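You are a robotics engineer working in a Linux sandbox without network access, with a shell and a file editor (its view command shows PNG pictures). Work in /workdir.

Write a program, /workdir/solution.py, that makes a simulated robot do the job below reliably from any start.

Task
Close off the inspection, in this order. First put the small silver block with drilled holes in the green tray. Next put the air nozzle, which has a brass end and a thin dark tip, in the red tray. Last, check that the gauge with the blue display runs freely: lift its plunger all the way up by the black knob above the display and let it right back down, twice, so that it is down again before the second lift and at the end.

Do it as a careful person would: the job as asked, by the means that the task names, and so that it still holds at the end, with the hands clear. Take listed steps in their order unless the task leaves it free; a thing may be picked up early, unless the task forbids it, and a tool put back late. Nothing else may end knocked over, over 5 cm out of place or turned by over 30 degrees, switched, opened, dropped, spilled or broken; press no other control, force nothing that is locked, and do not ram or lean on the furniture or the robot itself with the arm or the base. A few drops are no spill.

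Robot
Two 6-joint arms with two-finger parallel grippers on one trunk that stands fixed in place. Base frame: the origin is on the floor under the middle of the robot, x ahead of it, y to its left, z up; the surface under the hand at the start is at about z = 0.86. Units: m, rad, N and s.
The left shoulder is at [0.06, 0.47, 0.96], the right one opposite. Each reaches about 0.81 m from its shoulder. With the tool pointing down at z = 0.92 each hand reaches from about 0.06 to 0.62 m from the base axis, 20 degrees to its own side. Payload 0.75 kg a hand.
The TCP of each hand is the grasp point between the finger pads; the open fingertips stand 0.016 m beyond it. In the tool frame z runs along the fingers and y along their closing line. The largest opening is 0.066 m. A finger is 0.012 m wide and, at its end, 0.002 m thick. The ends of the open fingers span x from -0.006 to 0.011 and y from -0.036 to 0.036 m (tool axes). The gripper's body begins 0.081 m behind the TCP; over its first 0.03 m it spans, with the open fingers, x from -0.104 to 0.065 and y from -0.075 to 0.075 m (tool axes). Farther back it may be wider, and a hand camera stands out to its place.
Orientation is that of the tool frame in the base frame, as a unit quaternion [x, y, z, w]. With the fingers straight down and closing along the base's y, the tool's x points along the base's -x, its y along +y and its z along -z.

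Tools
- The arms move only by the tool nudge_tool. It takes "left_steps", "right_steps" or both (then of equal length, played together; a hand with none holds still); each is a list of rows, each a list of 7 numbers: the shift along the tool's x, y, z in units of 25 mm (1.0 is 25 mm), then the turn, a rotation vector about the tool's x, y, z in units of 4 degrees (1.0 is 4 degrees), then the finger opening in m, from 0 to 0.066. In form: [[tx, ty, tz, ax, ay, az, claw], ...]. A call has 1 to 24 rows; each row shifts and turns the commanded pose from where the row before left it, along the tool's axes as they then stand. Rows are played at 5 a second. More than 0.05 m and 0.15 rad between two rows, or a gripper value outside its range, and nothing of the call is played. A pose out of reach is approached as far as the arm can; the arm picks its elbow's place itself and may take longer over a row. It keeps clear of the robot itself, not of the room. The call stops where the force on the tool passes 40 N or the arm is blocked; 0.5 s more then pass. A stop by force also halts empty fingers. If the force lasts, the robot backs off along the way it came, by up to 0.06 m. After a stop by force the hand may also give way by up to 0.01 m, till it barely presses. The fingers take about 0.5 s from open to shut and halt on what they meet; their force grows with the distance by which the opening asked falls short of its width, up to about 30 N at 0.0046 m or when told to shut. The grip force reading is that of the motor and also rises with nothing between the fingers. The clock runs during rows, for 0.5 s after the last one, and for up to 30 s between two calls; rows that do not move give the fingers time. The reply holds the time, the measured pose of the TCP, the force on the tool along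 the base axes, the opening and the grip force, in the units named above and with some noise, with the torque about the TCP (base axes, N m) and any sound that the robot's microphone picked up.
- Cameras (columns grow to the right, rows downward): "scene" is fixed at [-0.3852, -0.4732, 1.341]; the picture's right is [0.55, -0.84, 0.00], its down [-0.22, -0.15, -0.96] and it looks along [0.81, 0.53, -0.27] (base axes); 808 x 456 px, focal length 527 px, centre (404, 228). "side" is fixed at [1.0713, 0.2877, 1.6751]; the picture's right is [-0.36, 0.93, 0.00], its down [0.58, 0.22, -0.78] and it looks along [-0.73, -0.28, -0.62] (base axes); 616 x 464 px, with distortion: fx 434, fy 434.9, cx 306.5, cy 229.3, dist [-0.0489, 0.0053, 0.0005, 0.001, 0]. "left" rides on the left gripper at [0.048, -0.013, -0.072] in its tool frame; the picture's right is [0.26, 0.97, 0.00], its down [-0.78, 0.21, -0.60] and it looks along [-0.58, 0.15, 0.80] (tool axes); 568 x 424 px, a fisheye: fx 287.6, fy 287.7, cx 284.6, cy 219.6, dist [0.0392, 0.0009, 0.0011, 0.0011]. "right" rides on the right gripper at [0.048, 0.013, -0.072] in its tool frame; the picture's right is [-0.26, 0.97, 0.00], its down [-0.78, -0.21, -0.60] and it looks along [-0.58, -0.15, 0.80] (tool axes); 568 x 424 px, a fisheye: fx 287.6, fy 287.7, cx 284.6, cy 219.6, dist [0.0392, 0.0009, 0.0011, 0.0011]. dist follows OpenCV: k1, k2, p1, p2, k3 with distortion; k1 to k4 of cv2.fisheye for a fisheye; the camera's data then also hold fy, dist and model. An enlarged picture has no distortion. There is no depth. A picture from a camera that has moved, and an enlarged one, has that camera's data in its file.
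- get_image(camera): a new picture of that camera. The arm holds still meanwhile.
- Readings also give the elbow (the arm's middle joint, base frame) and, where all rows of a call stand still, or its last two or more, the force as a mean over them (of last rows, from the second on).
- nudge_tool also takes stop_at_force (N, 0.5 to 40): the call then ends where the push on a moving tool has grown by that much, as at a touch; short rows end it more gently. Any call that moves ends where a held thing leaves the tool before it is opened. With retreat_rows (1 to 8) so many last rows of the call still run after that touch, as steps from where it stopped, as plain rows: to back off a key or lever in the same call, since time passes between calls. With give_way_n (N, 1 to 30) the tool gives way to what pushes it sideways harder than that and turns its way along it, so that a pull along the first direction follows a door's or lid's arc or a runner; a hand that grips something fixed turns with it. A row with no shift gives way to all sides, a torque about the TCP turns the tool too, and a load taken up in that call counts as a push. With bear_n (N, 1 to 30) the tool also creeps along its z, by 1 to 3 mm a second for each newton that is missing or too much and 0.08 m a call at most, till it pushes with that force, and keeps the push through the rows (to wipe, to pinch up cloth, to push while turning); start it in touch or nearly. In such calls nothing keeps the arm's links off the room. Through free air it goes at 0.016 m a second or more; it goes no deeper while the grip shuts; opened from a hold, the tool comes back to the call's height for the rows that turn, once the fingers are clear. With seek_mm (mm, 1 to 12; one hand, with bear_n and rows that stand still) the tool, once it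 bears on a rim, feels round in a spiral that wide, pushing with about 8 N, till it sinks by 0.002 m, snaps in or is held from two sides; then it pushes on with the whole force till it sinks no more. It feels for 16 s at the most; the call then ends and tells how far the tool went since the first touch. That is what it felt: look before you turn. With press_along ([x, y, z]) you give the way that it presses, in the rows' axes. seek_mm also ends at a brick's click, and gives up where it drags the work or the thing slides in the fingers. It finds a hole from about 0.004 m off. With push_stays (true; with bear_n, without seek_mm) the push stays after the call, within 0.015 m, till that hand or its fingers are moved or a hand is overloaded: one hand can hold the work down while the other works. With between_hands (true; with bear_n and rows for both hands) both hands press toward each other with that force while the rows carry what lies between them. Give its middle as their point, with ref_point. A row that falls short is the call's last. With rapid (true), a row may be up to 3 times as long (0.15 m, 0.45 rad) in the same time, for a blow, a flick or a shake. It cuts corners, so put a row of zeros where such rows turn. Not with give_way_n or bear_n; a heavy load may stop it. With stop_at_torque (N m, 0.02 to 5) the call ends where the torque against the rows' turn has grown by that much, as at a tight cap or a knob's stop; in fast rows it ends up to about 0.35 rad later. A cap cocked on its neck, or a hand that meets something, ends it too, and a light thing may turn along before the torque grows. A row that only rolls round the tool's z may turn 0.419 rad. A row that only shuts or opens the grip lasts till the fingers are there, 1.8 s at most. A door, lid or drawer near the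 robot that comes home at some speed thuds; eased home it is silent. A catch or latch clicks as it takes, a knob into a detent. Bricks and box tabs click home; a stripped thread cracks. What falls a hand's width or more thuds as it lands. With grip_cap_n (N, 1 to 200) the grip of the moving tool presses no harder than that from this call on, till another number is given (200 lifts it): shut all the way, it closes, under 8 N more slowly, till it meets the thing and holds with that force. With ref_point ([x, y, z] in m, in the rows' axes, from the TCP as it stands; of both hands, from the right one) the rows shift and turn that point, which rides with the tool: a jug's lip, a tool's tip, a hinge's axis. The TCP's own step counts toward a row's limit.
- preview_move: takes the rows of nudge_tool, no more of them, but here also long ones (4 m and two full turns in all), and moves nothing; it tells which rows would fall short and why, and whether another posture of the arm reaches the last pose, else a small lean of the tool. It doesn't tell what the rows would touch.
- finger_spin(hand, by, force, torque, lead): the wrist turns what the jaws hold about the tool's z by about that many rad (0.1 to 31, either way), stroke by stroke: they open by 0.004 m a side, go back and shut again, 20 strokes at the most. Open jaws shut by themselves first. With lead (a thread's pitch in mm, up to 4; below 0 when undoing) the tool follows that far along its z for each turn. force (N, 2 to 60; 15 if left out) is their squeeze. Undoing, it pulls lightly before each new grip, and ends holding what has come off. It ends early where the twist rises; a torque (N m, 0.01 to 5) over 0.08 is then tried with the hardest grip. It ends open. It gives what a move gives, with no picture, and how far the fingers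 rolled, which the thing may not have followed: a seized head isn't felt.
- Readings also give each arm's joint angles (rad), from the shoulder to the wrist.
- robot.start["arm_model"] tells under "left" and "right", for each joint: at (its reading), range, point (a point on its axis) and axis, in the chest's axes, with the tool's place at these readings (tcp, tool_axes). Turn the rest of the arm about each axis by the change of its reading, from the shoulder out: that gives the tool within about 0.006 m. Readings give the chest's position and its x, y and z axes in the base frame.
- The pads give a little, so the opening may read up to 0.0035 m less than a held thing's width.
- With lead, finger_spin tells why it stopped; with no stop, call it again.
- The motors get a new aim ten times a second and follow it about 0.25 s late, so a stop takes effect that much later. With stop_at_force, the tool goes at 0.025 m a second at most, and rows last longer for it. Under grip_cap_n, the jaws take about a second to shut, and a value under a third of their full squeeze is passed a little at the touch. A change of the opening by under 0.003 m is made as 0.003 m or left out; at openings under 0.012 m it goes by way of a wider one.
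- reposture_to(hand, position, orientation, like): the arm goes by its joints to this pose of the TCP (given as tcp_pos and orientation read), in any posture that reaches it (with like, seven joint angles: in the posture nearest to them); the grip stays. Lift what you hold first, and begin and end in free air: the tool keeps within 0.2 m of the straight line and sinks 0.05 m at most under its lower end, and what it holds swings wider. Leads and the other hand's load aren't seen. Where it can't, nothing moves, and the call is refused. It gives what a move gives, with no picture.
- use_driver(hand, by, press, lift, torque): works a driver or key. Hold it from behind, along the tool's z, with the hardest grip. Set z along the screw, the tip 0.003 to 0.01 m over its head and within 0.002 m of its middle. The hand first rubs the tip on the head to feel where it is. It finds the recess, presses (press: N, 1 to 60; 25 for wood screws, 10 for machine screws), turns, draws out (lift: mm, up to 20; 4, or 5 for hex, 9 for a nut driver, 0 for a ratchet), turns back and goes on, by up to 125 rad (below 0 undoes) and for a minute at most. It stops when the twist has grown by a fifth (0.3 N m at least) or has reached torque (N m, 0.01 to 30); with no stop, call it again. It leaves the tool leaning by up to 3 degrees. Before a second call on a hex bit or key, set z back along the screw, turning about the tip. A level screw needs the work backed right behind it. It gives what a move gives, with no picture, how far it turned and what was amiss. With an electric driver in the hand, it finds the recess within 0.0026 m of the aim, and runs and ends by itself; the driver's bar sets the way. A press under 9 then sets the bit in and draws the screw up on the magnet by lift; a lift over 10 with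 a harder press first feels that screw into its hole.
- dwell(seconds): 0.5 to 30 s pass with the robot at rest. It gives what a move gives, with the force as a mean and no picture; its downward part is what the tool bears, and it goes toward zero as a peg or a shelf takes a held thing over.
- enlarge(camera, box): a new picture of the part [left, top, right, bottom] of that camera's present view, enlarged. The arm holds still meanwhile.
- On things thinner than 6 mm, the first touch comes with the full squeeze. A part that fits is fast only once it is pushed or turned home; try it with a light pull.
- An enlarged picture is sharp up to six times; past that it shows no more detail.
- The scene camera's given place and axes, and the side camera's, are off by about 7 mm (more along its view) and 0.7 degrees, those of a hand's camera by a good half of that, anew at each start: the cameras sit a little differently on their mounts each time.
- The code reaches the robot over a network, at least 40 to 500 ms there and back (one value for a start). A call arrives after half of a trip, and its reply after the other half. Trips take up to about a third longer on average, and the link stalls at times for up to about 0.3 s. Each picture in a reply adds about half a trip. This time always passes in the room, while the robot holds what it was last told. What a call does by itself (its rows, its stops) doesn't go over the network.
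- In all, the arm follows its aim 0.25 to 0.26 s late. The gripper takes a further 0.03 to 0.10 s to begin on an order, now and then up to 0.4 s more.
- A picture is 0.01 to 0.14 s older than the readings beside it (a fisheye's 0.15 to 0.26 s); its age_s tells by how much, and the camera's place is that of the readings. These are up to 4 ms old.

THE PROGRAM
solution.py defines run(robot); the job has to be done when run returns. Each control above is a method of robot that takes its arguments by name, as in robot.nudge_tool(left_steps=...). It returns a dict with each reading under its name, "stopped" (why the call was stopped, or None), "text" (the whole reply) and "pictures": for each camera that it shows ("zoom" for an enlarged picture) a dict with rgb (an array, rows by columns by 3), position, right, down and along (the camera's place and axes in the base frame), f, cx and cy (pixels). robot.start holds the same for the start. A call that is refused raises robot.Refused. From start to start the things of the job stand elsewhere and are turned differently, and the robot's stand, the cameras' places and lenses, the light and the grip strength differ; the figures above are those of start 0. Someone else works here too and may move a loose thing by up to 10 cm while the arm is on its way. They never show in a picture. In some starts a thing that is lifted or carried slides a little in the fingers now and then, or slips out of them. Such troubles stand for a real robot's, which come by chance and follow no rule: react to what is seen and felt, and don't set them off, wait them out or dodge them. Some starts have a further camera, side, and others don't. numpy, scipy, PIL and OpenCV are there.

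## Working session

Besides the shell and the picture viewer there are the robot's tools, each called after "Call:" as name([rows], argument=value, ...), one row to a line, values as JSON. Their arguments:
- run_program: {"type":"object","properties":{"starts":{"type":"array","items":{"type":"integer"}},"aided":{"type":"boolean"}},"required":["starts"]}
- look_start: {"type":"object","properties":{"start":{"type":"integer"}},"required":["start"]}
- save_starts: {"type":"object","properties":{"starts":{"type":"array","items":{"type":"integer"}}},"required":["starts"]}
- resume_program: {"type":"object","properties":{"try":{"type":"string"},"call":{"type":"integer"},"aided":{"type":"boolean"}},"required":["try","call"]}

Start 0 reads:
time: 0.0
left_tcp_pos: [0.3002, 0.4698, 1.1583]
left_orientation: [-0.001, 1.0, 0.001, -0.003]
left_force: [0.4, -0.2, 1.1]
left_moment: [0.04, 0.01, 0.03]
left_width: 0.0659
left_gripper_force: 0.0
left_joint angles: [0.002, -0.337, 0.0, 1.585, -0.002, 1.901, 0.002]
left_elbow: [0.0171, 0.47, 1.2628]
right_tcp_pos: [0.3006, -0.4699, 1.1586]
right_orientation: [0.002, 1.0, 0.001, -0.003]
right_force: [-0.6, -0.8, -0.7]
right_moment: [0.02, 0.01, -0.01]
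right_width: 0.0659
right_gripper_force: 0.1
right_joint angles: [0.0, -0.337, 0.0, 1.583, 0.002, 1.901, 0.003]
right_elbow: [0.0168, -0.4701, 1.2628]
chest position: [0.0, -0.0001, 0.9599]
chest axes: [[1.0, 0.0, 0.0], [0.0, 1.0, 0.0], [0.0, 0.0, 1.0]]
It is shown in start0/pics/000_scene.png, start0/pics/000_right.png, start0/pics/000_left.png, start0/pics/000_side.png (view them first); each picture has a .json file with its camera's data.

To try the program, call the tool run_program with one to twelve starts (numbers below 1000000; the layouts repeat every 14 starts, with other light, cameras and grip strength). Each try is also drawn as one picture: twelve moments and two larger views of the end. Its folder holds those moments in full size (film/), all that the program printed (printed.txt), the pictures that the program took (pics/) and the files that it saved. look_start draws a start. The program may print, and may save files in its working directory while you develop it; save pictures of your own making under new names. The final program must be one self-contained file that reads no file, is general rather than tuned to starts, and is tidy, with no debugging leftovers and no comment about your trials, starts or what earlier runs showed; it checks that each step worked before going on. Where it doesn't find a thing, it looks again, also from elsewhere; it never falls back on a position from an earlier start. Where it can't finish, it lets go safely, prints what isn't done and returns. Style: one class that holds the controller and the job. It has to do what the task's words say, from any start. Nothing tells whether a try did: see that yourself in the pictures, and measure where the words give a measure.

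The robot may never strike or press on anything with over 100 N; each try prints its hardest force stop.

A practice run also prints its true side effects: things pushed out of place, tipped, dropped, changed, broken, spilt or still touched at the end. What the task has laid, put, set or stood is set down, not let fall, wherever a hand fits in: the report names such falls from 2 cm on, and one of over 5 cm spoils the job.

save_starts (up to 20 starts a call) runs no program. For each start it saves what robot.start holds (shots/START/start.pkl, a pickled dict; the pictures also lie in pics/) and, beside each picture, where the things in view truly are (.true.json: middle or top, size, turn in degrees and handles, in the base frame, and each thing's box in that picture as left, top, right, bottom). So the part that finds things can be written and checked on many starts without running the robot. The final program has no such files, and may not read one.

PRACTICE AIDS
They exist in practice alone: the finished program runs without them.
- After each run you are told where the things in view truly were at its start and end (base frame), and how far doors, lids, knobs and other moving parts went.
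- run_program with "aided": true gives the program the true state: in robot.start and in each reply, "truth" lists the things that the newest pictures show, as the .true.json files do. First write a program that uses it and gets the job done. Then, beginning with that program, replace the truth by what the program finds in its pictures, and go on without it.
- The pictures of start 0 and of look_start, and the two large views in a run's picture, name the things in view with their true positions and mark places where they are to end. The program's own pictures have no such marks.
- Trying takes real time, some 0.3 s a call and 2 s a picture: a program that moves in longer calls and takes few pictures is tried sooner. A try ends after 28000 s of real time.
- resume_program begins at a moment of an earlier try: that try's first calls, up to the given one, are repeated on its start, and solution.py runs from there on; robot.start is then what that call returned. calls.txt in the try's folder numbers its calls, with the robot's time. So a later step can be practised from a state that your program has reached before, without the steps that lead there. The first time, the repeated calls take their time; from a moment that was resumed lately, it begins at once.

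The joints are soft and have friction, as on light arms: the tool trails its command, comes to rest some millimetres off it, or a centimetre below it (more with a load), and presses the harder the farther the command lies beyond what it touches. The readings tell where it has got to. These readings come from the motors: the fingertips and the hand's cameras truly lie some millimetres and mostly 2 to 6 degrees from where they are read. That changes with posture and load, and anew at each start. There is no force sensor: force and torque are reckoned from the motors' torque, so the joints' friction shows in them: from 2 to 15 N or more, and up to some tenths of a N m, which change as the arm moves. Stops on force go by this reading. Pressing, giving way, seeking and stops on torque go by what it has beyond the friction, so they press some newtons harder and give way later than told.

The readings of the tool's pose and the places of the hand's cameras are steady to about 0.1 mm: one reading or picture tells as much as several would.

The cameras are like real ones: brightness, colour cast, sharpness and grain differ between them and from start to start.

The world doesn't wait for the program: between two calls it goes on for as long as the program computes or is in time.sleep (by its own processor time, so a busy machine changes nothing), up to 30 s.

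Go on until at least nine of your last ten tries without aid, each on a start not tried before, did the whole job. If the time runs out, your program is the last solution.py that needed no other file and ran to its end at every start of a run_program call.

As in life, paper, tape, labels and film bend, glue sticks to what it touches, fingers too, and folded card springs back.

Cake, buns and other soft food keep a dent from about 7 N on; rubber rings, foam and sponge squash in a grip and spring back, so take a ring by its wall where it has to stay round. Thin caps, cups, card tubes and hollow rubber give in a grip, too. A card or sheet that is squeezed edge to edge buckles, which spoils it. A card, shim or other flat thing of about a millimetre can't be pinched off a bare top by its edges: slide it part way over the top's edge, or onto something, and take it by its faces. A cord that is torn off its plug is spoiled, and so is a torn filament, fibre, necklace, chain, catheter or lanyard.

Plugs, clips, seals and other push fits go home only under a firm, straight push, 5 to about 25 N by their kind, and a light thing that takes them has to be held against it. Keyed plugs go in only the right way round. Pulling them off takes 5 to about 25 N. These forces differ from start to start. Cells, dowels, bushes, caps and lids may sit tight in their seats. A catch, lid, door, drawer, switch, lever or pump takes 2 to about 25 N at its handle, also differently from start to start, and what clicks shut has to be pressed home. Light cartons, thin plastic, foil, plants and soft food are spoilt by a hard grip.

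```bash
cd /workdir; ls -laR . | head -60; cat start0/pics/*.json; nproc; free -g; python3 -c "import cv2, numpy, scipy; print(cv2.__version__, numpy.__version__, scipy.__version__)"; python3 --version; pip list 2>/dev/null
```

```text
.:
total 16
drwxr-xr-x  4 agent agent 4096 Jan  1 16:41 .
drwxr-xr-x 22 root  root  4096 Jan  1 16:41 ..
drwxr-xr-x  2 agent agent 4096 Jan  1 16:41 pics
drwxr-xr-x  3 agent agent 4096 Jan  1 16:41 start0

./pics:
total 8
drwxr-xr-x 2 agent agent 4096 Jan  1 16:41 .
drwxr-xr-x 4 agent agent 4096 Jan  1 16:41 ..

./start0:
total 12
drwxr-xr-x 3 agent agent 4096 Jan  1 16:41 .
drwxr-xr-x 4 agent agent 4096 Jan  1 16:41 ..
drwxr-xr-x 2 agent agent 4096 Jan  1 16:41 pics

./start0/pics:
total 1604
drwxr-xr-x 2 agent agent   4096 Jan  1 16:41 .
drwxr-xr-x 3 agent agent   4096 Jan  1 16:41 ..
-rw-r--r-- 1 agent agent    272 Jan  1  1970 000_left.json
-rw-r--r-- 1 agent agent 279819 Jan  1  1970 000_left.png
-rw-r--r-- 1 agent agent    270 Jan  1  1970 000_right.json
-rw-r--r-- 1 agent agent 361372 Jan  1  1970 000_right.png
-rw-r--r-- 1 agent agent    197 Jan  1  1970 000_scene.json
-rw-r--r-- 1 agent agent 557855 Jan  1  1970 000_scene.png
-rw-r--r-- 1 agent agent    273 Jan  1  1970 000_side.json
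-rw-r--r-- 1 agent agent 406745 Jan  1  1970 000_side.png
{"position": [0.2513, 0.458, 1.2308], "right": [-0.2588, 0.9659, 0.0038], "down": [0.7785, 0.2062, 0.5927], "along": [0.5717, 0.1564, -0.8054], "f": 287.6, "cx": 284.6, "cy": 219.6, "fy": 287.7, "dist": [0.0392, 0.0009, 0.0011, 0.0011], "model": "fisheye", "age_s": 0.184}{"position": [0.2523, -0.457, 1.23], "right": [0.2586, 0.9659, 0.001], "down": [0.7787, -0.209, 0.5916], "along": [0.5717, -0.1522, -0.8062], "f": 287.6, "cx": 284.6, "cy": 219.6, "fy": 287.7, "dist": [0.0392, 0.0009, 0.0011, 0.0011], "model": "fisheye", "age_s": 0.197}{"position": [-0.3852, -0.4732, 1.341], "right": [0.5459, -0.8379, 0.0], "down": [-0.2229, -0.1452, -0.964], "along": [0.8077, 0.5262, -0.266], "f": 526.8, "cx": 404.0, "cy": 228.0, "age_s": 0.096}{"position": [1.0713, 0.2877, 1.6751], "right": [-0.3608, 0.9326, 0.0], "down": [0.5785, 0.2238, -0.7844], "along": [-0.7316, -0.283, -0.6203], "f": 434.0, "cx": 306.5, "cy": 229.3, "fy": 434.9, "dist": [-0.0489, 0.0053, 0.0005, 0.001, 0], "model": "radial", "age_s": 0.09}2
               total        used        free      shared  buff/cache   available
Mem:               3           0           3           0           0           3
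Swap:              0           0           0
4.12.0 2.3.5 1.16.1
Python 3.13.15
```

View /workdir/start0/pics/000_scene.png

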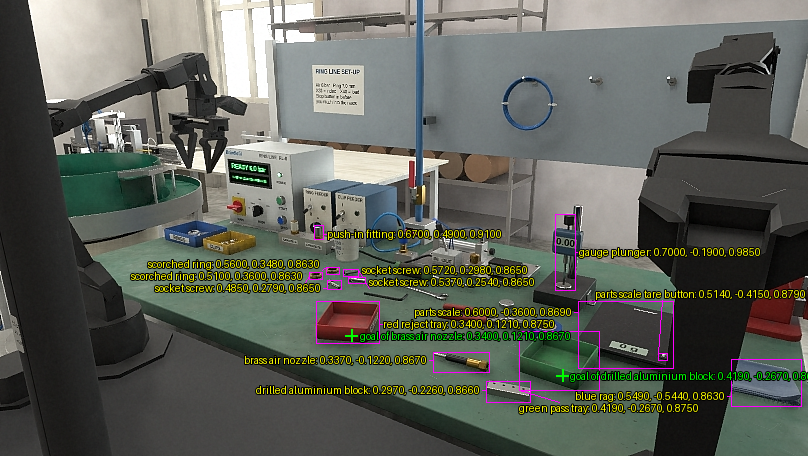

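View /workdir/start0/pics/000_right.png

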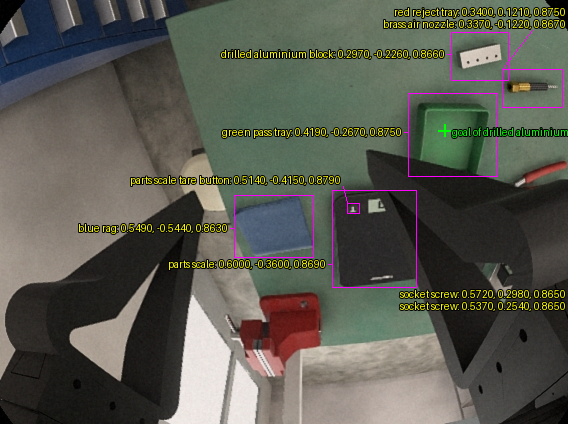

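View /workdir/start0/pics/000_left.png

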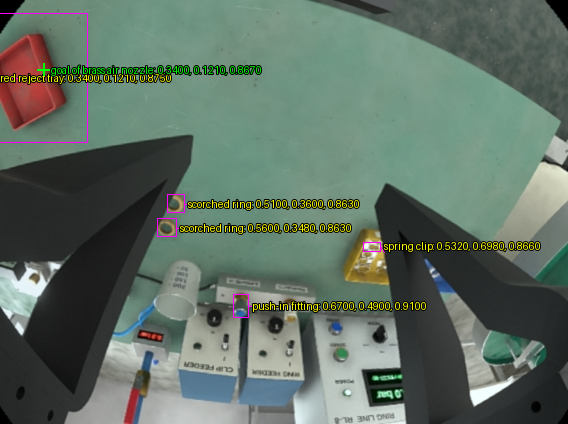

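View /workdir/start0/pics/000_side.png

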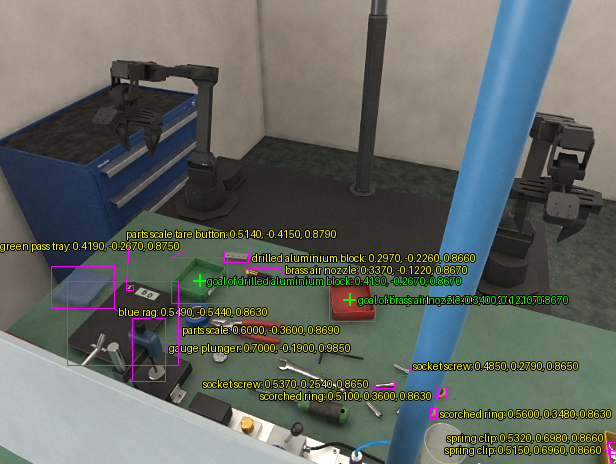

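Call:
save_starts(starts=[0,1,2,3,4,5,6,7,8,9,10,11,12,13,14,15,16,17,18,19])

```text
shots/0: start.pkl, pics/000_scene.true.json, pics/000_right.true.json, pics/000_left.true.json, pics/000_side.true.json
shots/1: start.pkl, pics/000_scene.true.json, pics/000_right.true.json, pics/000_left.true.json, pics/000_side.true.json
shots/2: start.pkl, pics/000_scene.true.json, pics/000_right.true.json, pics/000_left.true.json, pics/000_side.true.json
shots/3: start.pkl, pics/000_scene.true.json, pics/000_right.true.json, pics/000_left.true.json, pics/000_side.true.json
shots/4: start.pkl, pics/000_scene.true.json, pics/000_right.true.json, pics/000_left.true.json, pics/000_side.true.json
shots/5: start.pkl, pics/000_scene.true.json, pics/000_right.true.json, pics/000_left.true.json, pics/000_side.true.json
shots/6: start.pkl, pics/000_scene.true.json, pics/000_right.true.json, pics/000_left.true.json, pics/000_side.true.json
shots/7: start.pkl, pics/000_scene.true.json, pics/000_right.true.json, pics/000_left.true.json, pics/000_side.true.json
shots/8: start.pkl, pics/000_scene.true.json, pics/000_right.true.json, pics/000_left.true.json, pics/000_side.true.json
shots/9: start.pkl, pics/000_scene.true.json, pics/000_right.true.json, pics/000_left.true.json, pics/000_side.true.json
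shots/10: start.pkl, pics/000_scene.true.json, pics/000_right.true.json, pics/000_left.true.json, pics/000_side.true.json
shots/11: start.pkl, pics/000_scene.true.json, pics/000_right.true.json, pics/000_left.true.json, pics/000_side.true.json
shots/12: start.pkl, pics/000_scene.true.json, pics/000_right.true.json, pics/000_left.true.json, pics/000_side.true.json
shots/13: start.pkl, pics/000_scene.true.json, pics/000_right.true.json, pics/000_left.true.json, pics/000_side.true.json
shots/14: start.pkl, pics/000_scene.true.json, pics/000_right.true.json, pics/000_left.true.json, pics/000_side.true.json
shots/15: start.pkl, pics/000_scene.true.json, pics/000_right.true.json, pics/000_left.true.json, pics/000_side.true.json
shots/16: start.pkl, pics/000_scene.true.json, pics/000_right.true.json, pics/000_left.true.json, pics/000_side.true.json
shots/17: start.pkl, pics/000_scene.true.json, pics/000_right.true.json, pics/000_left.true.json, pics/000_side.true.json
shots/18: start.pkl, pics/000_scene.true.json, pics/000_right.true.json, pics/000_left.true.json, pics/000_side.true.json
shots/19: start.pkl, pics/000_scene.true.json, pics/000_right.true.json, pics/000_left.true.json, pics/000_side.true.json
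```

```bash
cd /workdir; ls shots/0 shots/0/pics; cat shots/0/pics/000_scene.true.json; echo; python3 -c "
import pickle
d=pickle.load(open('shots/0/start.pkl','rb'))
for k,v in d.items():
    if k=='pictures':
        for c,p in v.items(): print(c,{a:(b if a!='rgb' else b.shape) for a,b in p.items()})
    else: print(k,repr(v))
"
```

```text
shots/0:
pics
start.pkl

shots/0/pics:
000_left.json
000_left.png
000_left.true.json
000_right.json
000_right.png
000_right.true.json
000_scene.json
000_scene.png
000_scene.true.json
000_side.json
000_side.png
000_side.true.json
{"time_s": 0.0, "things": [{"name": "drilled aluminium block", "centre": [0.297, -0.226, 0.866], "size": [0.064, 0.022, 0.012], "yaw": 103.0, "tilt": 0, "foot_top_z": [0.86, 0.872], "box": [486, 381, 530, 402]}, {"name": "green pass tray", "centre": [0.419, -0.267, 0.875], "size": [0.11, 0.1, 0.03], "yaw": 178.0, "tilt": 0, "foot_top_z": [0.86, 0.89], "box": [519, 331, 599, 390]}, {"name": "brass air nozzle", "centre": [0.337, -0.122, 0.867], "size": [0.1, 0.016, 0.018], "yaw": 92.0, "tilt": 3, "foot_top_z": [0.856, 0.879], "box": [433, 352, 489, 372]}, {"name": "red reject tray", "centre": [0.34, 0.121, 0.875], "size": [0.11, 0.1, 0.03], "yaw": 24.0, "tilt": 0, "foot_top_z": [0.86, 0.89], "box": [316, 301, 379, 343]}, {"name": "gauge plunger", "centre": [0.7, -0.19, 0.985], "handles": [[0.7, -0.19, 1.042]], "moves": "slides", "axis": [0.0, 0.0, 1.0], "now": -0.0, "shut_open": [0.0, 0.04], "box": [555, 214, 575, 290]}, {"name": "parts scale tare button", "centre": [0.514, -0.415, 0.879], "handles": [[0.514, -0.415, 0.881]], "moves": "slides", "axis": [0.0, 0.0, -1.0], "now": -0.0, "shut_open": [0.0, 0.002], "box": [658, 353, 667, 360]}, {"name": "scorched ring", "centre": [0.51, 0.36, 0.863], "size": [0.033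, 0.031, 0.007], "yaw": -90.0, "tilt": 0, "foot_top_z": [0.86, 0.867], "box": [309, 272, 322, 279]}, {"name": "blue rag", "centre": [0.549, -0.544, 0.863], "corners": [[0.611, -0.594, 0.862], [0.6, -0.485, 0.863], [0.49, -0.495, 0.861], [0.502, -0.604, 0.861]], "top_z": 0.878, "own_corners": [[0.49, -0.495, 0.861], [0.489, -0.5, 0.863], [0.491, -0.501, 0.865], [0.494, -0.496, 0.866]], "lies_open": 0.27, "box": [731, 359, 801, 406]}, {"name": "socket screw", "centre": [0.485, 0.279, 0.865], "size": [0.038, 0.013, 0.013], "yaw": -102.0, "tilt": 23, "foot_top_z": [0.855, 0.875], "box": [327, 280, 341, 289]}, {"name": "scorched ring", "centre": [0.56, 0.348, 0.863], "size": [0.033, 0.031, 0.007], "yaw": -90.0, "tilt": 0, "foot_top_z": [0.86, 0.867], "box": [326, 267, 339, 274]}, {"name": "spring clip", "centre": [0.515, 0.696, 0.866], "size": [0.03, 0.015, 0.004], "yaw": -85.0, "tilt": 0, "foot_top_z": [0.864, 0.868]}, {"name": "parts scale", "centre": [0.6, -0.36, 0.869], "size": [0.17, 0.22, 0.018], "yaw": -90.0, "tilt": 0, "foot_top_z": [0.86, 0.878], "box": [578, 301, 673, 368]}, {"name": "socket screw", "centre": [0.572, 0.298, 0.865], "size": [0.038, 0.013, 0.013], "yaw": -21.0, "tilt": 23, "foot_top_z": [0.855, 0.875], "box": [343, 269, 358, 276]}, {"name": "socket screw", "centre": [0.537, 0.254, 0.865], "size": [0.038, 0.013, 0.013], "yaw": -66.0, "tilt": 23, "foot_top_z": [0.855, 0.875], "box": [348, 277, 365, 283]}, {"name": "spring clip", "centre": [0.532, 0.698, 0.866], "size": [0.03, 0.015, 0.004], "yaw": 88.0, "tilt": 0, "foot_top_z": [0.864, 0.868]}, {"name": "push-in fitting", "centre": [0.67, 0.49, 0.91], "size": [0.024, 0.021, 0.045], "yaw": -90.0, "tilt": 0, "foot_top_z": [0.888, 0.933], "box": [314, 225, 323, 239]}]}
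stopped None
text 'time: 0.0\nleft_tcp_pos: [0.3002, 0.4698, 1.1583]\nleft_orientation: [-0.001, 1.0, 0.001, -0.003]\nleft_force: [0.4, -0.2, 1.1]\nleft_moment: [0.04, 0.01, 0.03]\nleft_width: 0.0659\nleft_gripper_force: 0.0\nleft_joint angles: [0.002, -0.337, 0.0, 1.585, -0.002, 1.901, 0.002]\nleft_elbow: [0.0171, 0.47, 1.2628]\nright_tcp_pos: [0.3006, -0.4699, 1.1586]\nright_orientation: [0.002, 1.0, 0.001, -0.003]\nright_force: [-0.6, -0.8, -0.7]\nright_moment: [0.02, 0.01, -0.01]\nright_width: 0.0659\nright_gripper_force: 0.1\nright_joint angles: [0.0, -0.337, 0.0, 1.583, 0.002, 1.901, 0.003]\nright_elbow: [0.0168, -0.4701, 1.2628]\nchest position: [0.0, -0.0001, 0.9599]\nchest axes: [[1.0, 0.0, 0.0], [0.0, 1.0, 0.0], [0.0, 0.0, 1.0]]'
time 0.0
left_tcp_pos [0.3002, 0.4698, 1.1583]
left_orientation [-0.001, 1.0, 0.001, -0.003]
left_force [0.4, -0.2, 1.1]
left_moment [0.04, 0.01, 0.03]
left_width 0.0659
left_gripper_force 0.0
left_joint angles [0.002, -0.337, 0.0, 1.585, -0.002, 1.901, 0.002]
left_elbow [0.0171, 0.47, 1.2628]
right_tcp_pos [0.3006, -0.4699, 1.1586]
right_orientation [0.002, 1.0, 0.001, -0.003]
right_force [-0.6, -0.8, -0.7]
right_moment [0.02, 0.01, -0.01]
right_width 0.0659
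right_gripper_force 0.1
right_joint angles [0.0, -0.337, 0.0, 1.583, 0.002, 1.901, 0.003]
right_elbow [0.0168, -0.4701, 1.2628]
chest position [0.0, -0.0001, 0.9599]
chest axes [[1.0, 0.0, 0.0], [0.0, 1.0, 0.0], [0.0, 0.0, 1.0]]
scene {'position': array([-0.3852, -0.4732,  1.341 ]), 'right': array([ 0.5459, -0.8379,  0.    ]), 'down': array([-0.2229, -0.1452, -0.964 ]), 'along': array([ 0.8077,  0.5262, -0.266 ]), 'f': 526.8, 'cx': 404.0, 'cy': 228.0, 'age_s': 0.096, 'rgb': (456, 808, 3)}
right {'position': array([ 0.2523, -0.457 ,  1.23  ]), 'right': array([0.2586, 0.9659, 0.001 ]), 'down': array([ 0.7787, -0.209 ,  0.5916]), 'along': array([ 0.5717, -0.1522, -0.8062]), 'f': 287.6, 'cx': 284.6, 'cy': 219.6, 'fy': 287.7, 'dist': array([0.0392, 0.0009, 0.0011, 0.0011]), 'model': 'fisheye', 'age_s': 0.197, 'rgb': (424, 568, 3)}
left {'position': array([0.2513, 0.458 , 1.2308]), 'right': array([-0.2588,  0.9659,  0.0038]), 'down': array([0.7785, 0.2062, 0.5927]), 'along': array([ 0.5717,  0.1564, -0.8054]), 'f': 287.6, 'cx': 284.6, 'cy': 219.6, 'fy': 287.7, 'dist': array([0.0392, 0.0009, 0.0011, 0.0011]), 'model': 'fisheye', 'age_s': 0.184, 'rgb': (424, 568, 3)}
side {'position': array([1.0713, 0.2877, 1.6751]), 'right': array([-0.3608,  0.9326,  0.    ]), 'down': array([ 0.5785,  0.2238, -0.7844]), 'along': array([-0.7316, -0.283 , -0.6203]), 'f': 434.0, 'cx': 306.5, 'cy': 229.3, 'fy': 434.9, 'dist': array([-0.0489,  0.0053,  0.0005,  0.001 ,  0.    ]), 'model': 'radial', 'age_s': 0.09, 'rgb': (464, 616, 3)}
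arm_model {'left': {'at': [0.00175, -0.33737, 0.0, 1.58441, -0.00122, 1.90031, 0.00227], 'range': [[-3.05433, 3.05433], [-1.81514, 1.22173], [0.0, 0.0], [0.03491, 3.10669], [-3.05433, 3.05433], [-1.8326, 2.19911], [-3.05433, 3.05433]], 'point': [[0.06, 0.47, -0.0481], [0.06, 0.47, 0.0], [0.06, 0.47, 0.0], [0.0169, 0.4701, 0.3028], [0.2065, 0.4697, 0.3664], [0.3013, 0.4696, 0.3982], [0.3007, 0.4697, 0.2935]], 'axis': [[0.0, 0.0, -1.0], [0.0018, 1.0, 0.0], [0.0, 0.0, 0.0], [0.0018, 1.0, 0.0], [-0.9481, 0.0017, -0.318], [0.0014, 1.0, 0.0012], [0.0059, -0.0012, 1.0]], 'slides': [False, False, False, False, False, False, False], 'tcp': [0.3002, 0.4698, 0.1985], 'tool_axes': [[-1.0, -0.0017, 0.0051], [-0.0017, 1.0, 0.0013], [-0.0051, 0.0012, -1.0]]}, 'right': {'at': [-0.00035, -0.3365, 0.0, 1.58354, 0.00157, 1.90084, 0.00297], 'range': [[-3.05433, 3.05433], [-1.81514, 1.22173], [0.0, 0.0], [0.03491, 3.10669], [-3.05433, 3.05433], [-1.8326, 2.19911], [-3.05433, 3.05433]], 'point': [[0.06, -0.47, -0.048], [0.06, -0.47, 0.0], [0.06, -0.47, 0.0], [0.0171, -0.47, 0.3028], [0.2068, -0.47, 0.3665], [0.3016, -0.4701, 0.3983], [0.3009, -0.4699, 0.2936]], 'axis': [[0.0, 0.0, 1.0], [0.0003, 1.0, 0.0], [0.0, 0.0, 0.0], [0.0003, 1.0, 0.0], [0.948, -0.0003, 0.3182], [-0.0002, 1.0, 0.0015], [-0.0062, 0.0015, -1.0]], 'slides': [False, False, False, False, False, False, False], 'tcp': [0.3004, -0.4698, 0.1986], 'tool_axes': [[-1.0, 0.0036, 0.0054], [0.0036, 1.0, 0.0015], [-0.0054, 0.0015, -1.0]]}}
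```

```bash
cd /workdir; cat > tab.py <<'E'
import json,glob,pickle,sys
for s in range(20):
    T={}
    for f in glob.glob(f'shots/{s}/pics/*.true.json'):
        for t in json.load(open(f))['things']:
            T.setdefault(t['name'],t)
    d=pickle.load(open(f'shots/{s}/start.pkl','rb'))
    print(s,list(d['pictures']),d['chest position'],d['right_tcp_pos'],d['left_tcp_pos'], d['pictures']['scene']['position'], d['pictures']['scene']['rgb'].shape,d['pictures']['right']['rgb'].shape,d['pictures']['right']['f'],d['pictures']['right'].get('model'))
    for n in ['drilled aluminium block','green pass tray','brass air nozzle','red reject tray','gauge plunger','parts scale']:
        t=T.get(n)
        if t: print('    ',n[:14].ljust(14),t['centre'],t.get('yaw'),t.get('size'),t.get('handles',''),t.get('shut_open',''))
        else: print('    ',n,'missing')
E
python3 tab.py
```

```text
0 ['scene', 'right', 'left', 'side'] [0.0, -0.0001, 0.9599] [0.3006, -0.4699, 1.1586] [0.3002, 0.4698, 1.1583] [-0.3852 -0.4732  1.341 ] (456, 808, 3) (424, 568, 3) 287.6 fisheye
     drilled alumin [0.297, -0.226, 0.866] 103.0 [0.064, 0.022, 0.012]  
     green pass tra [0.419, -0.267, 0.875] 178.0 [0.11, 0.1, 0.03]  
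     brass air nozz [0.337, -0.122, 0.867] 92.0 [0.1, 0.016, 0.018]  
     red reject tra [0.34, 0.121, 0.875] 24.0 [0.11, 0.1, 0.03]  
     gauge plunger  [0.7, -0.19, 0.985] None None [[0.7, -0.19, 1.042]] [0.0, 0.04]
     parts scale    [0.6, -0.36, 0.869] -90.0 [0.17, 0.22, 0.018]  
1 ['scene', 'right', 'left', 'side'] [0.0, -0.0, 0.96] [0.3006, -0.4703, 1.1581] [0.3002, 0.4697, 1.158] [-0.4472 -0.4116  1.3714] (456, 808, 3) (424, 568, 3) 287.6 fisheye
     drilled alumin [0.234, -0.223, 0.866] 57.0 [0.064, 0.022, 0.012]  
     green pass tra [0.395, -0.328, 0.875] -99.0 [0.11, 0.1, 0.03]  
     brass air nozz [0.259, -0.108, 0.867] 120.0 [0.1, 0.016, 0.018]  
     red reject tra [0.393, 0.161, 0.875] 101.0 [0.11, 0.1, 0.03]  
     gauge plunger  [0.7, -0.19, 0.985] None None [[0.7, -0.19, 1.042]] [0.0, 0.04]
     parts scale    [0.6, -0.36, 0.869] -90.0 [0.17, 0.22, 0.018]  
2 ['scene', 'right', 'left', 'side'] [0.0, 0.0001, 0.9599] [0.3008, -0.4698, 1.1578] [0.3001, 0.4696, 1.1585] [ 0.1459 -0.8583  1.3788] (456, 808, 3) (424, 568, 3) 287.6 fisheye
     drilled alumin [0.26, -0.238, 0.866] 123.0 [0.064, 0.022, 0.012]  
     green pass tra [0.382, -0.262, 0.875] -136.0 [0.11, 0.1, 0.03]  
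     brass air nozz [0.4, -0.087, 0.867] -148.0 [0.1, 0.016, 0.018]  
     red reject tra [0.422, 0.098, 0.875] -8.0 [0.11, 0.1, 0.03]  
     gauge plunger  [0.7, -0.19, 0.985] None None [[0.7, -0.19, 1.042]] [0.0, 0.04]
     parts scale    [0.6, -0.36, 0.869] -90.0 [0.17, 0.22, 0.018]  
3 ['scene', 'right', 'left', 'side'] [0.0001, 0.0001, 0.96] [0.3002, -0.4702, 1.1586] [0.3004, 0.4702, 1.1584] [0.8194 1.1641 1.4288] (456, 808, 3) (424, 568, 3) 287.6 fisheye
     drilled alumin [0.284, -0.057, 0.866] 169.0 [0.064, 0.022, 0.012]  
     green pass tra [0.402, -0.328, 0.875] 62.0 [0.11, 0.1, 0.03]  
     brass air nozz [0.417, -0.123, 0.867] -124.0 [0.1, 0.016, 0.018]  
     red reject tra [0.282, 0.06, 0.875] -141.0 [0.11, 0.1, 0.03]  
     gauge plunger  [0.7, -0.24, 0.985] None None [[0.7, -0.24, 1.042]] [0.0, 0.04]
     parts scale    [0.6, -0.41, 0.869] -90.0 [0.17, 0.22, 0.018]  
4 ['scene', 'right', 'left', 'side'] [-0.0, 0.0002, 0.9601] [0.3008, -0.4698, 1.1584] [0.3003, 0.4705, 1.1581] [ 0.2563 -0.9044  1.2847] (456, 808, 3) (424, 568, 3) 287.6 fisheye
     drilled alumin [0.316, -0.057, 0.866] 103.0 [0.064, 0.022, 0.012]  
     green pass tra [0.267, -0.28, 0.875] 119.0 [0.11, 0.1, 0.03]  
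     brass air nozz [0.422, -0.118, 0.867] 62.0 [0.1, 0.016, 0.018]  
     red reject tra [0.252, 0.076, 0.875] 72.0 [0.11, 0.1, 0.03]  
     gauge plunger  [0.7, -0.19, 0.985] None None [[0.7, -0.19, 1.042]] [0.0, 0.04]
     parts scale    [0.6, -0.36, 0.869] -90.0 [0.17, 0.22, 0.018]  
5 ['scene', 'right', 'left', 'side'] [-0.0001, 0.0, 0.9601] [0.3005, -0.4705, 1.1585] [0.3004, 0.4701, 1.1579] [-0.0173 -0.9589  1.3834] (456, 808, 3) (424, 568, 3) 287.6 fisheye
     drilled alumin [0.223, -0.194, 0.866] -179.0 [0.064, 0.022, 0.012]  
     green pass tra [0.317, -0.486, 0.875] 52.0 [0.11, 0.1, 0.03]  
     brass air nozz [0.375, -0.153, 0.867] 12.0 [0.1, 0.016, 0.018]  
     red reject tra [0.319, 0.041, 0.875] 75.0 [0.11, 0.1, 0.03]  
     gauge plunger  [0.7, -0.29, 0.985] None None [[0.7, -0.29, 1.042]] [0.0, 0.04]
     parts scale    [0.6, -0.46, 0.869] -90.0 [0.17, 0.22, 0.018]  
6 ['scene', 'right', 'left', 'side'] [-0.0, -0.0, 0.96] [0.3003, -0.47, 1.1579] [0.3006, 0.4698, 1.1581] [ 1.1132 -0.932   1.5572] (456, 808, 3) (424, 568, 3) 287.6 fisheye
     drilled alumin [0.261, -0.036, 0.866] -38.0 [0.064, 0.022, 0.012]  
     green pass tra [0.372, -0.288, 0.875] 104.0 [0.11, 0.1, 0.03]  
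     brass air nozz [0.365, -0.112, 0.867] -34.0 [0.1, 0.016, 0.018]  
     red reject tra [0.363, 0.18, 0.875] -3.0 [0.11, 0.1, 0.03]  
     gauge plunger  [0.7, -0.19, 0.985] None None [[0.7, -0.19, 1.042]] [0.0, 0.04]
     parts scale    [0.6, -0.36, 0.869] -90.0 [0.17, 0.22, 0.018]  
7 ['scene', 'right', 'left', 'side'] [0.0001, -0.0, 0.9601] [0.3006, -0.47, 1.1585] [0.3004, 0.4704, 1.158] [ 0.0446 -0.8505  1.3546] (456, 808, 3) (424, 568, 3) 287.6 fisheye
     drilled alumin [0.234, -0.002, 0.866] 175.0 [0.064, 0.022, 0.012]  
     green pass tra [0.268, -0.342, 0.875] -70.0 [0.11, 0.1, 0.03]  
     brass air nozz [0.44, -0.155, 0.867] 83.0 [0.1, 0.016, 0.018]  
     red reject tra [0.295, 0.143, 0.875] 119.0 [0.11, 0.1, 0.03]  
     gauge plunger  [0.7, -0.19, 0.985] None None [[0.7, -0.19, 1.042]] [0.0, 0.04]
     parts scale    [0.6, -0.36, 0.869] -90.0 [0.17, 0.22, 0.018]  
8 ['scene', 'right', 'left', 'side'] [0.0001, -0.0001, 0.9601] [0.3005, -0.47, 1.158] [0.3001, 0.4701, 1.1583] [ 0.4067 -0.895   1.336 ] (456, 808, 3) (424, 568, 3) 287.6 fisheye
     drilled alumin [0.347, -0.072, 0.866] -164.0 [0.064, 0.022, 0.012]  
     green pass tra [0.289, -0.248, 0.875] 20.0 [0.11, 0.1, 0.03]  
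     brass air nozz [0.285, 0.013, 0.867] 131.0 [0.1, 0.016, 0.018]  
     red reject tra [0.365, 0.165, 0.875] -179.0 [0.11, 0.1, 0.03]  
     gauge plunger  [0.7, -0.19, 0.985] None None [[0.7, -0.19, 1.042]] [0.0, 0.04]
     parts scale    [0.6, -0.36, 0.869] -90.0 [0.17, 0.22, 0.018]  
9 ['scene', 'right', 'left', 'side'] [-0.0001, -0.0, 0.96] [0.3003, -0.4702, 1.1583] [0.3005, 0.4698, 1.1575] [-0.4016 -0.3374  1.4929] (456, 808, 3) (424, 568, 3) 287.6 fisheye
     drilled alumin [0.299, -0.174, 0.866] -123.0 [0.064, 0.022, 0.012]  
     green pass tra [0.353, -0.341, 0.875] -156.0 [0.11, 0.1, 0.03]  
     brass air nozz [0.38, -0.169, 0.867] -134.0 [0.1, 0.016, 0.018]  
     red reject tra [0.359, 0.092, 0.875] -156.0 [0.11, 0.1, 0.03]  
     gauge plunger  [0.7, -0.24, 0.985] None None [[0.7, -0.24, 1.042]] [0.0, 0.04]
     parts scale    [0.6, -0.41, 0.869] -90.0 [0.17, 0.22, 0.018]  
10 ['scene', 'right', 'left', 'side'] [-0.0002, -0.0, 0.9601] [0.3003, -0.4699, 1.1584] [0.3005, 0.4698, 1.158] [ 1.1152 -1.118   1.4223] (456, 808, 3) (424, 568, 3) 287.6 fisheye
     drilled alumin [0.246, -0.236, 0.866] -71.0 [0.064, 0.022, 0.012]  
     green pass tra [0.368, -0.453, 0.875] -131.0 [0.11, 0.1, 0.03]  
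     brass air nozz [0.406, -0.143, 0.867] -30.0 [0.1, 0.016, 0.018]  
     red reject tra [0.332, 0.091, 0.875] -165.0 [0.11, 0.1, 0.03]  
     gauge plunger  [0.7, -0.29, 0.985] None None [[0.7, -0.29, 1.042]] [0.0, 0.04]
     parts scale    [0.6, -0.46, 0.869] -90.0 [0.17, 0.22, 0.018]  
11 ['scene', 'right', 'left', 'side'] [0.0001, -0.0, 0.96] [0.2999, -0.4701, 1.1579] [0.3001, 0.47, 1.1583] [-0.022  -1.1404  1.5934] (456, 808, 3) (424, 568, 3) 287.6 fisheye
     drilled alumin [0.224, -0.177, 0.866] 129.0 [0.064, 0.022, 0.012]  
     green pass tra [0.383, -0.269, 0.875] 119.0 [0.11, 0.1, 0.03]  
     brass air nozz [0.394, -0.099, 0.867] -15.0 [0.1, 0.016, 0.018]  
     red reject tra [0.394, 0.162, 0.875] 32.0 [0.11, 0.1, 0.03]  
     gauge plunger  [0.7, -0.19, 0.985] None None [[0.7, -0.19, 1.042]] [0.0, 0.04]
     parts scale    [0.6, -0.36, 0.869] -90.0 [0.17, 0.22, 0.018]  
12 ['scene', 'right', 'left', 'side'] [0.0001, -0.0001, 0.9601] [0.3001, -0.4702, 1.1582] [0.3001, 0.4699, 1.1579] [0.7174 0.8338 1.3675] (456, 808, 3) (424, 568, 3) 287.6 fisheye
     drilled alumin [0.421, -0.207, 0.866] 166.0 [0.064, 0.022, 0.012]  
     green pass tra [0.331, -0.346, 0.875] -103.0 [0.11, 0.1, 0.03]  
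     brass air nozz [0.381, -0.144, 0.867] 3.0 [0.1, 0.016, 0.018]  
     red reject tra [0.309, 0.051, 0.875] 58.0 [0.11, 0.1, 0.03]  
     gauge plunger  [0.7, -0.24, 0.985] None None [[0.7, -0.24, 1.042]] [0.0, 0.04]
     parts scale    [0.6, -0.41, 0.869] -90.0 [0.17, 0.22, 0.018]  
13 ['scene', 'right', 'left', 'side'] [-0.0001, 0.0002, 0.9599] [0.3004, -0.47, 1.1585] [0.3005, 0.4697, 1.1576] [0.877  0.663  1.5112] (456, 808, 3) (424, 568, 3) 287.6 fisheye
     drilled alumin [0.247, 0.03, 0.866] 137.0 [0.064, 0.022, 0.012]  
     green pass tra [0.298, -0.279, 0.875] -14.0 [0.11, 0.1, 0.03]  
     brass air nozz [0.306, -0.07, 0.867] -40.0 [0.1, 0.016, 0.018]  
     red reject tra [0.343, 0.185, 0.875] 28.0 [0.11, 0.1, 0.03]  
     gauge plunger  [0.7, -0.19, 0.985] None None [[0.7, -0.19, 1.042]] [0.0, 0.04]
     parts scale    [0.6, -0.36, 0.869] -90.0 [0.17, 0.22, 0.018]  
14 ['scene', 'right', 'left', 'side'] [0.0002, -0.0001, 0.9601] [0.3003, -0.4697, 1.1587] [0.3004, 0.4697, 1.1585] [-0.4088 -0.4016  1.3973] (456, 808, 3) (424, 568, 3) 287.6 fisheye
     drilled alumin [0.297, -0.226, 0.866] 103.0 [0.064, 0.022, 0.012]  
     green pass tra [0.419, -0.267, 0.875] 178.0 [0.11, 0.1, 0.03]  
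     brass air nozz [0.337, -0.122, 0.867] 92.0 [0.1, 0.016, 0.018]  
     red reject tra [0.34, 0.121, 0.875] 24.0 [0.11, 0.1, 0.03]  
     gauge plunger  [0.7, -0.19, 0.985] None None [[0.7, -0.19, 1.042]] [0.0, 0.04]
     parts scale    [0.6, -0.36, 0.869] -90.0 [0.17, 0.22, 0.018]  
15 ['scene', 'right', 'left', 'side'] [0.0001, 0.0, 0.9598] [0.3006, -0.4703, 1.158] [0.3004, 0.4697, 1.1576] [-0.4003 -0.4378  1.4618] (456, 808, 3) (424, 568, 3) 287.6 fisheye
     drilled alumin [0.234, -0.223, 0.866] 57.0 [0.064, 0.022, 0.012]  
     green pass tra [0.395, -0.328, 0.875] -99.0 [0.11, 0.1, 0.03]  
     brass air nozz [0.259, -0.108, 0.867] 120.0 [0.1, 0.016, 0.018]  
     red reject tra [0.393, 0.161, 0.875] 101.0 [0.11, 0.1, 0.03]  
     gauge plunger  [0.7, -0.19, 0.985] None None [[0.7, -0.19, 1.042]] [0.0, 0.04]
     parts scale    [0.6, -0.36, 0.869] -90.0 [0.17, 0.22, 0.018]  
16 ['scene', 'right', 'left', 'side'] [0.0001, -0.0001, 0.9599] [0.3007, -0.4699, 1.1579] [0.3001, 0.4697, 1.1585] [0.6941 0.8423 1.2904] (456, 808, 3) (424, 568, 3) 287.6 fisheye
     drilled alumin [0.26, -0.238, 0.866] 123.0 [0.064, 0.022, 0.012]  
     green pass tra [0.382, -0.262, 0.875] -136.0 [0.11, 0.1, 0.03]  
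     brass air nozz [0.4, -0.087, 0.867] -148.0 [0.1, 0.016, 0.018]  
     red reject tra [0.422, 0.098, 0.875] -8.0 [0.11, 0.1, 0.03]  
     gauge plunger  [0.7, -0.19, 0.985] None None [[0.7, -0.19, 1.042]] [0.0, 0.04]
     parts scale    [0.6, -0.36, 0.869] -90.0 [0.17, 0.22, 0.018]  
17 ['scene', 'right', 'left', 'side'] [0.0, 0.0001, 0.96] [0.3005, -0.4703, 1.1584] [0.3003, 0.4702, 1.1583] [-0.8593 -1.0645  1.5597] (456, 808, 3) (424, 568, 3) 287.6 fisheye
     drilled alumin [0.284, -0.057, 0.866] 169.0 [0.064, 0.022, 0.012]  
     green pass tra [0.402, -0.328, 0.875] 62.0 [0.11, 0.1, 0.03]  
     brass air nozz [0.417, -0.123, 0.867] -124.0 [0.1, 0.016, 0.018]  
     red reject tra [0.282, 0.06, 0.875] -141.0 [0.11, 0.1, 0.03]  
     gauge plunger  [0.7, -0.24, 0.985] None None [[0.7, -0.24, 1.042]] [0.0, 0.04]
     parts scale    [0.6, -0.41, 0.869] -90.0 [0.17, 0.22, 0.018]  
18 ['scene', 'right', 'left', 'side'] [0.0, 0.0, 0.96] [0.3009, -0.4699, 1.1581] [0.3003, 0.4703, 1.1581] [-0.0795 -1.1255  1.5385] (456, 808, 3) (424, 568, 3) 287.6 fisheye
     drilled alumin [0.316, -0.057, 0.866] 103.0 [0.064, 0.022, 0.012]  
     green pass tra [0.267, -0.28, 0.875] 119.0 [0.11, 0.1, 0.03]  
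     brass air nozz [0.422, -0.118, 0.867] 62.0 [0.1, 0.016, 0.018]  
     red reject tra [0.252, 0.076, 0.875] 72.0 [0.11, 0.1, 0.03]  
     gauge plunger  [0.7, -0.19, 0.985] None None [[0.7, -0.19, 1.042]] [0.0, 0.04]
     parts scale    [0.6, -0.36, 0.869] -90.0 [0.17, 0.22, 0.018]  
19 ['scene', 'right', 'left', 'side'] [-0.0, -0.0, 0.9601] [0.3006, -0.4704, 1.1585] [0.3004, 0.4702, 1.1576] [0.8178 0.8254 1.3672] (456, 808, 3) (424, 568, 3) 287.6 fisheye
     drilled alumin [0.223, -0.194, 0.866] -179.0 [0.064, 0.022, 0.012]  
     green pass tra [0.317, -0.486, 0.875] 52.0 [0.11, 0.1, 0.03]  
     brass air nozz [0.375, -0.153, 0.867] 12.0 [0.1, 0.016, 0.018]  
     red reject tra [0.319, 0.041, 0.875] 75.0 [0.11, 0.1, 0.03]  
     gauge plunger  [0.7, -0.29, 0.985] None None [[0.7, -0.29, 1.042]] [0.0, 0.04]
     parts scale    [0.6, -0.46, 0.869] -90.0 [0.17, 0.22, 0.018]  
```

```bash
cd /workdir; mkdir -p v; cat > mont.py <<'E'
import sys,cv2,numpy as np
def mont(files,out,cols=3,w=None,labels=None):
    ims=[cv2.imread(f) if isinstance(f,str) else f for f in files]
    ims=[i if i is not None else np.zeros((100,100,3),np.uint8) for i in ims]
    w=w or max(i.shape[1] for i in ims)
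    ims=[cv2.resize(i,(w,int(i.shape[0]*w/i.shape[1])),interpolation=cv2.INTER_AREA if w<i.shape[1] else cv2.INTER_CUBIC) for i in ims]
    h=max(i.shape[0] for i in ims)
    rows=(len(ims)+cols-1)//cols
    M=np.zeros((rows*h,cols*w,3),np.uint8)
    for k,i in enumerate(ims):
        i=i.copy()
        lab=labels[k] if labels else (files[k][-40:] if isinstance(files[k],str) else str(k))
        cv2.putText(i,lab,(4,14),0,0.45,(0,255,255),1)
        M[k//cols*h:k//cols*h+i.shape[0],k%cols*w:k%cols*w+w]=i
    cv2.imwrite(out,M)
if __name__=='__main__':
    mont(sys.argv[4:],sys.argv[1],int(sys.argv[2]),int(sys.argv[3]))
E
python3 mont.py v/a.png 2 808 shots/{0,1,2,3,4,5}/pics/000_scene.png;python3 mont.py v/b.png 2 808 shots/{6,7,8,9,10,11,12,13}/pics/000_scene.png
```

```text
(no output)
```

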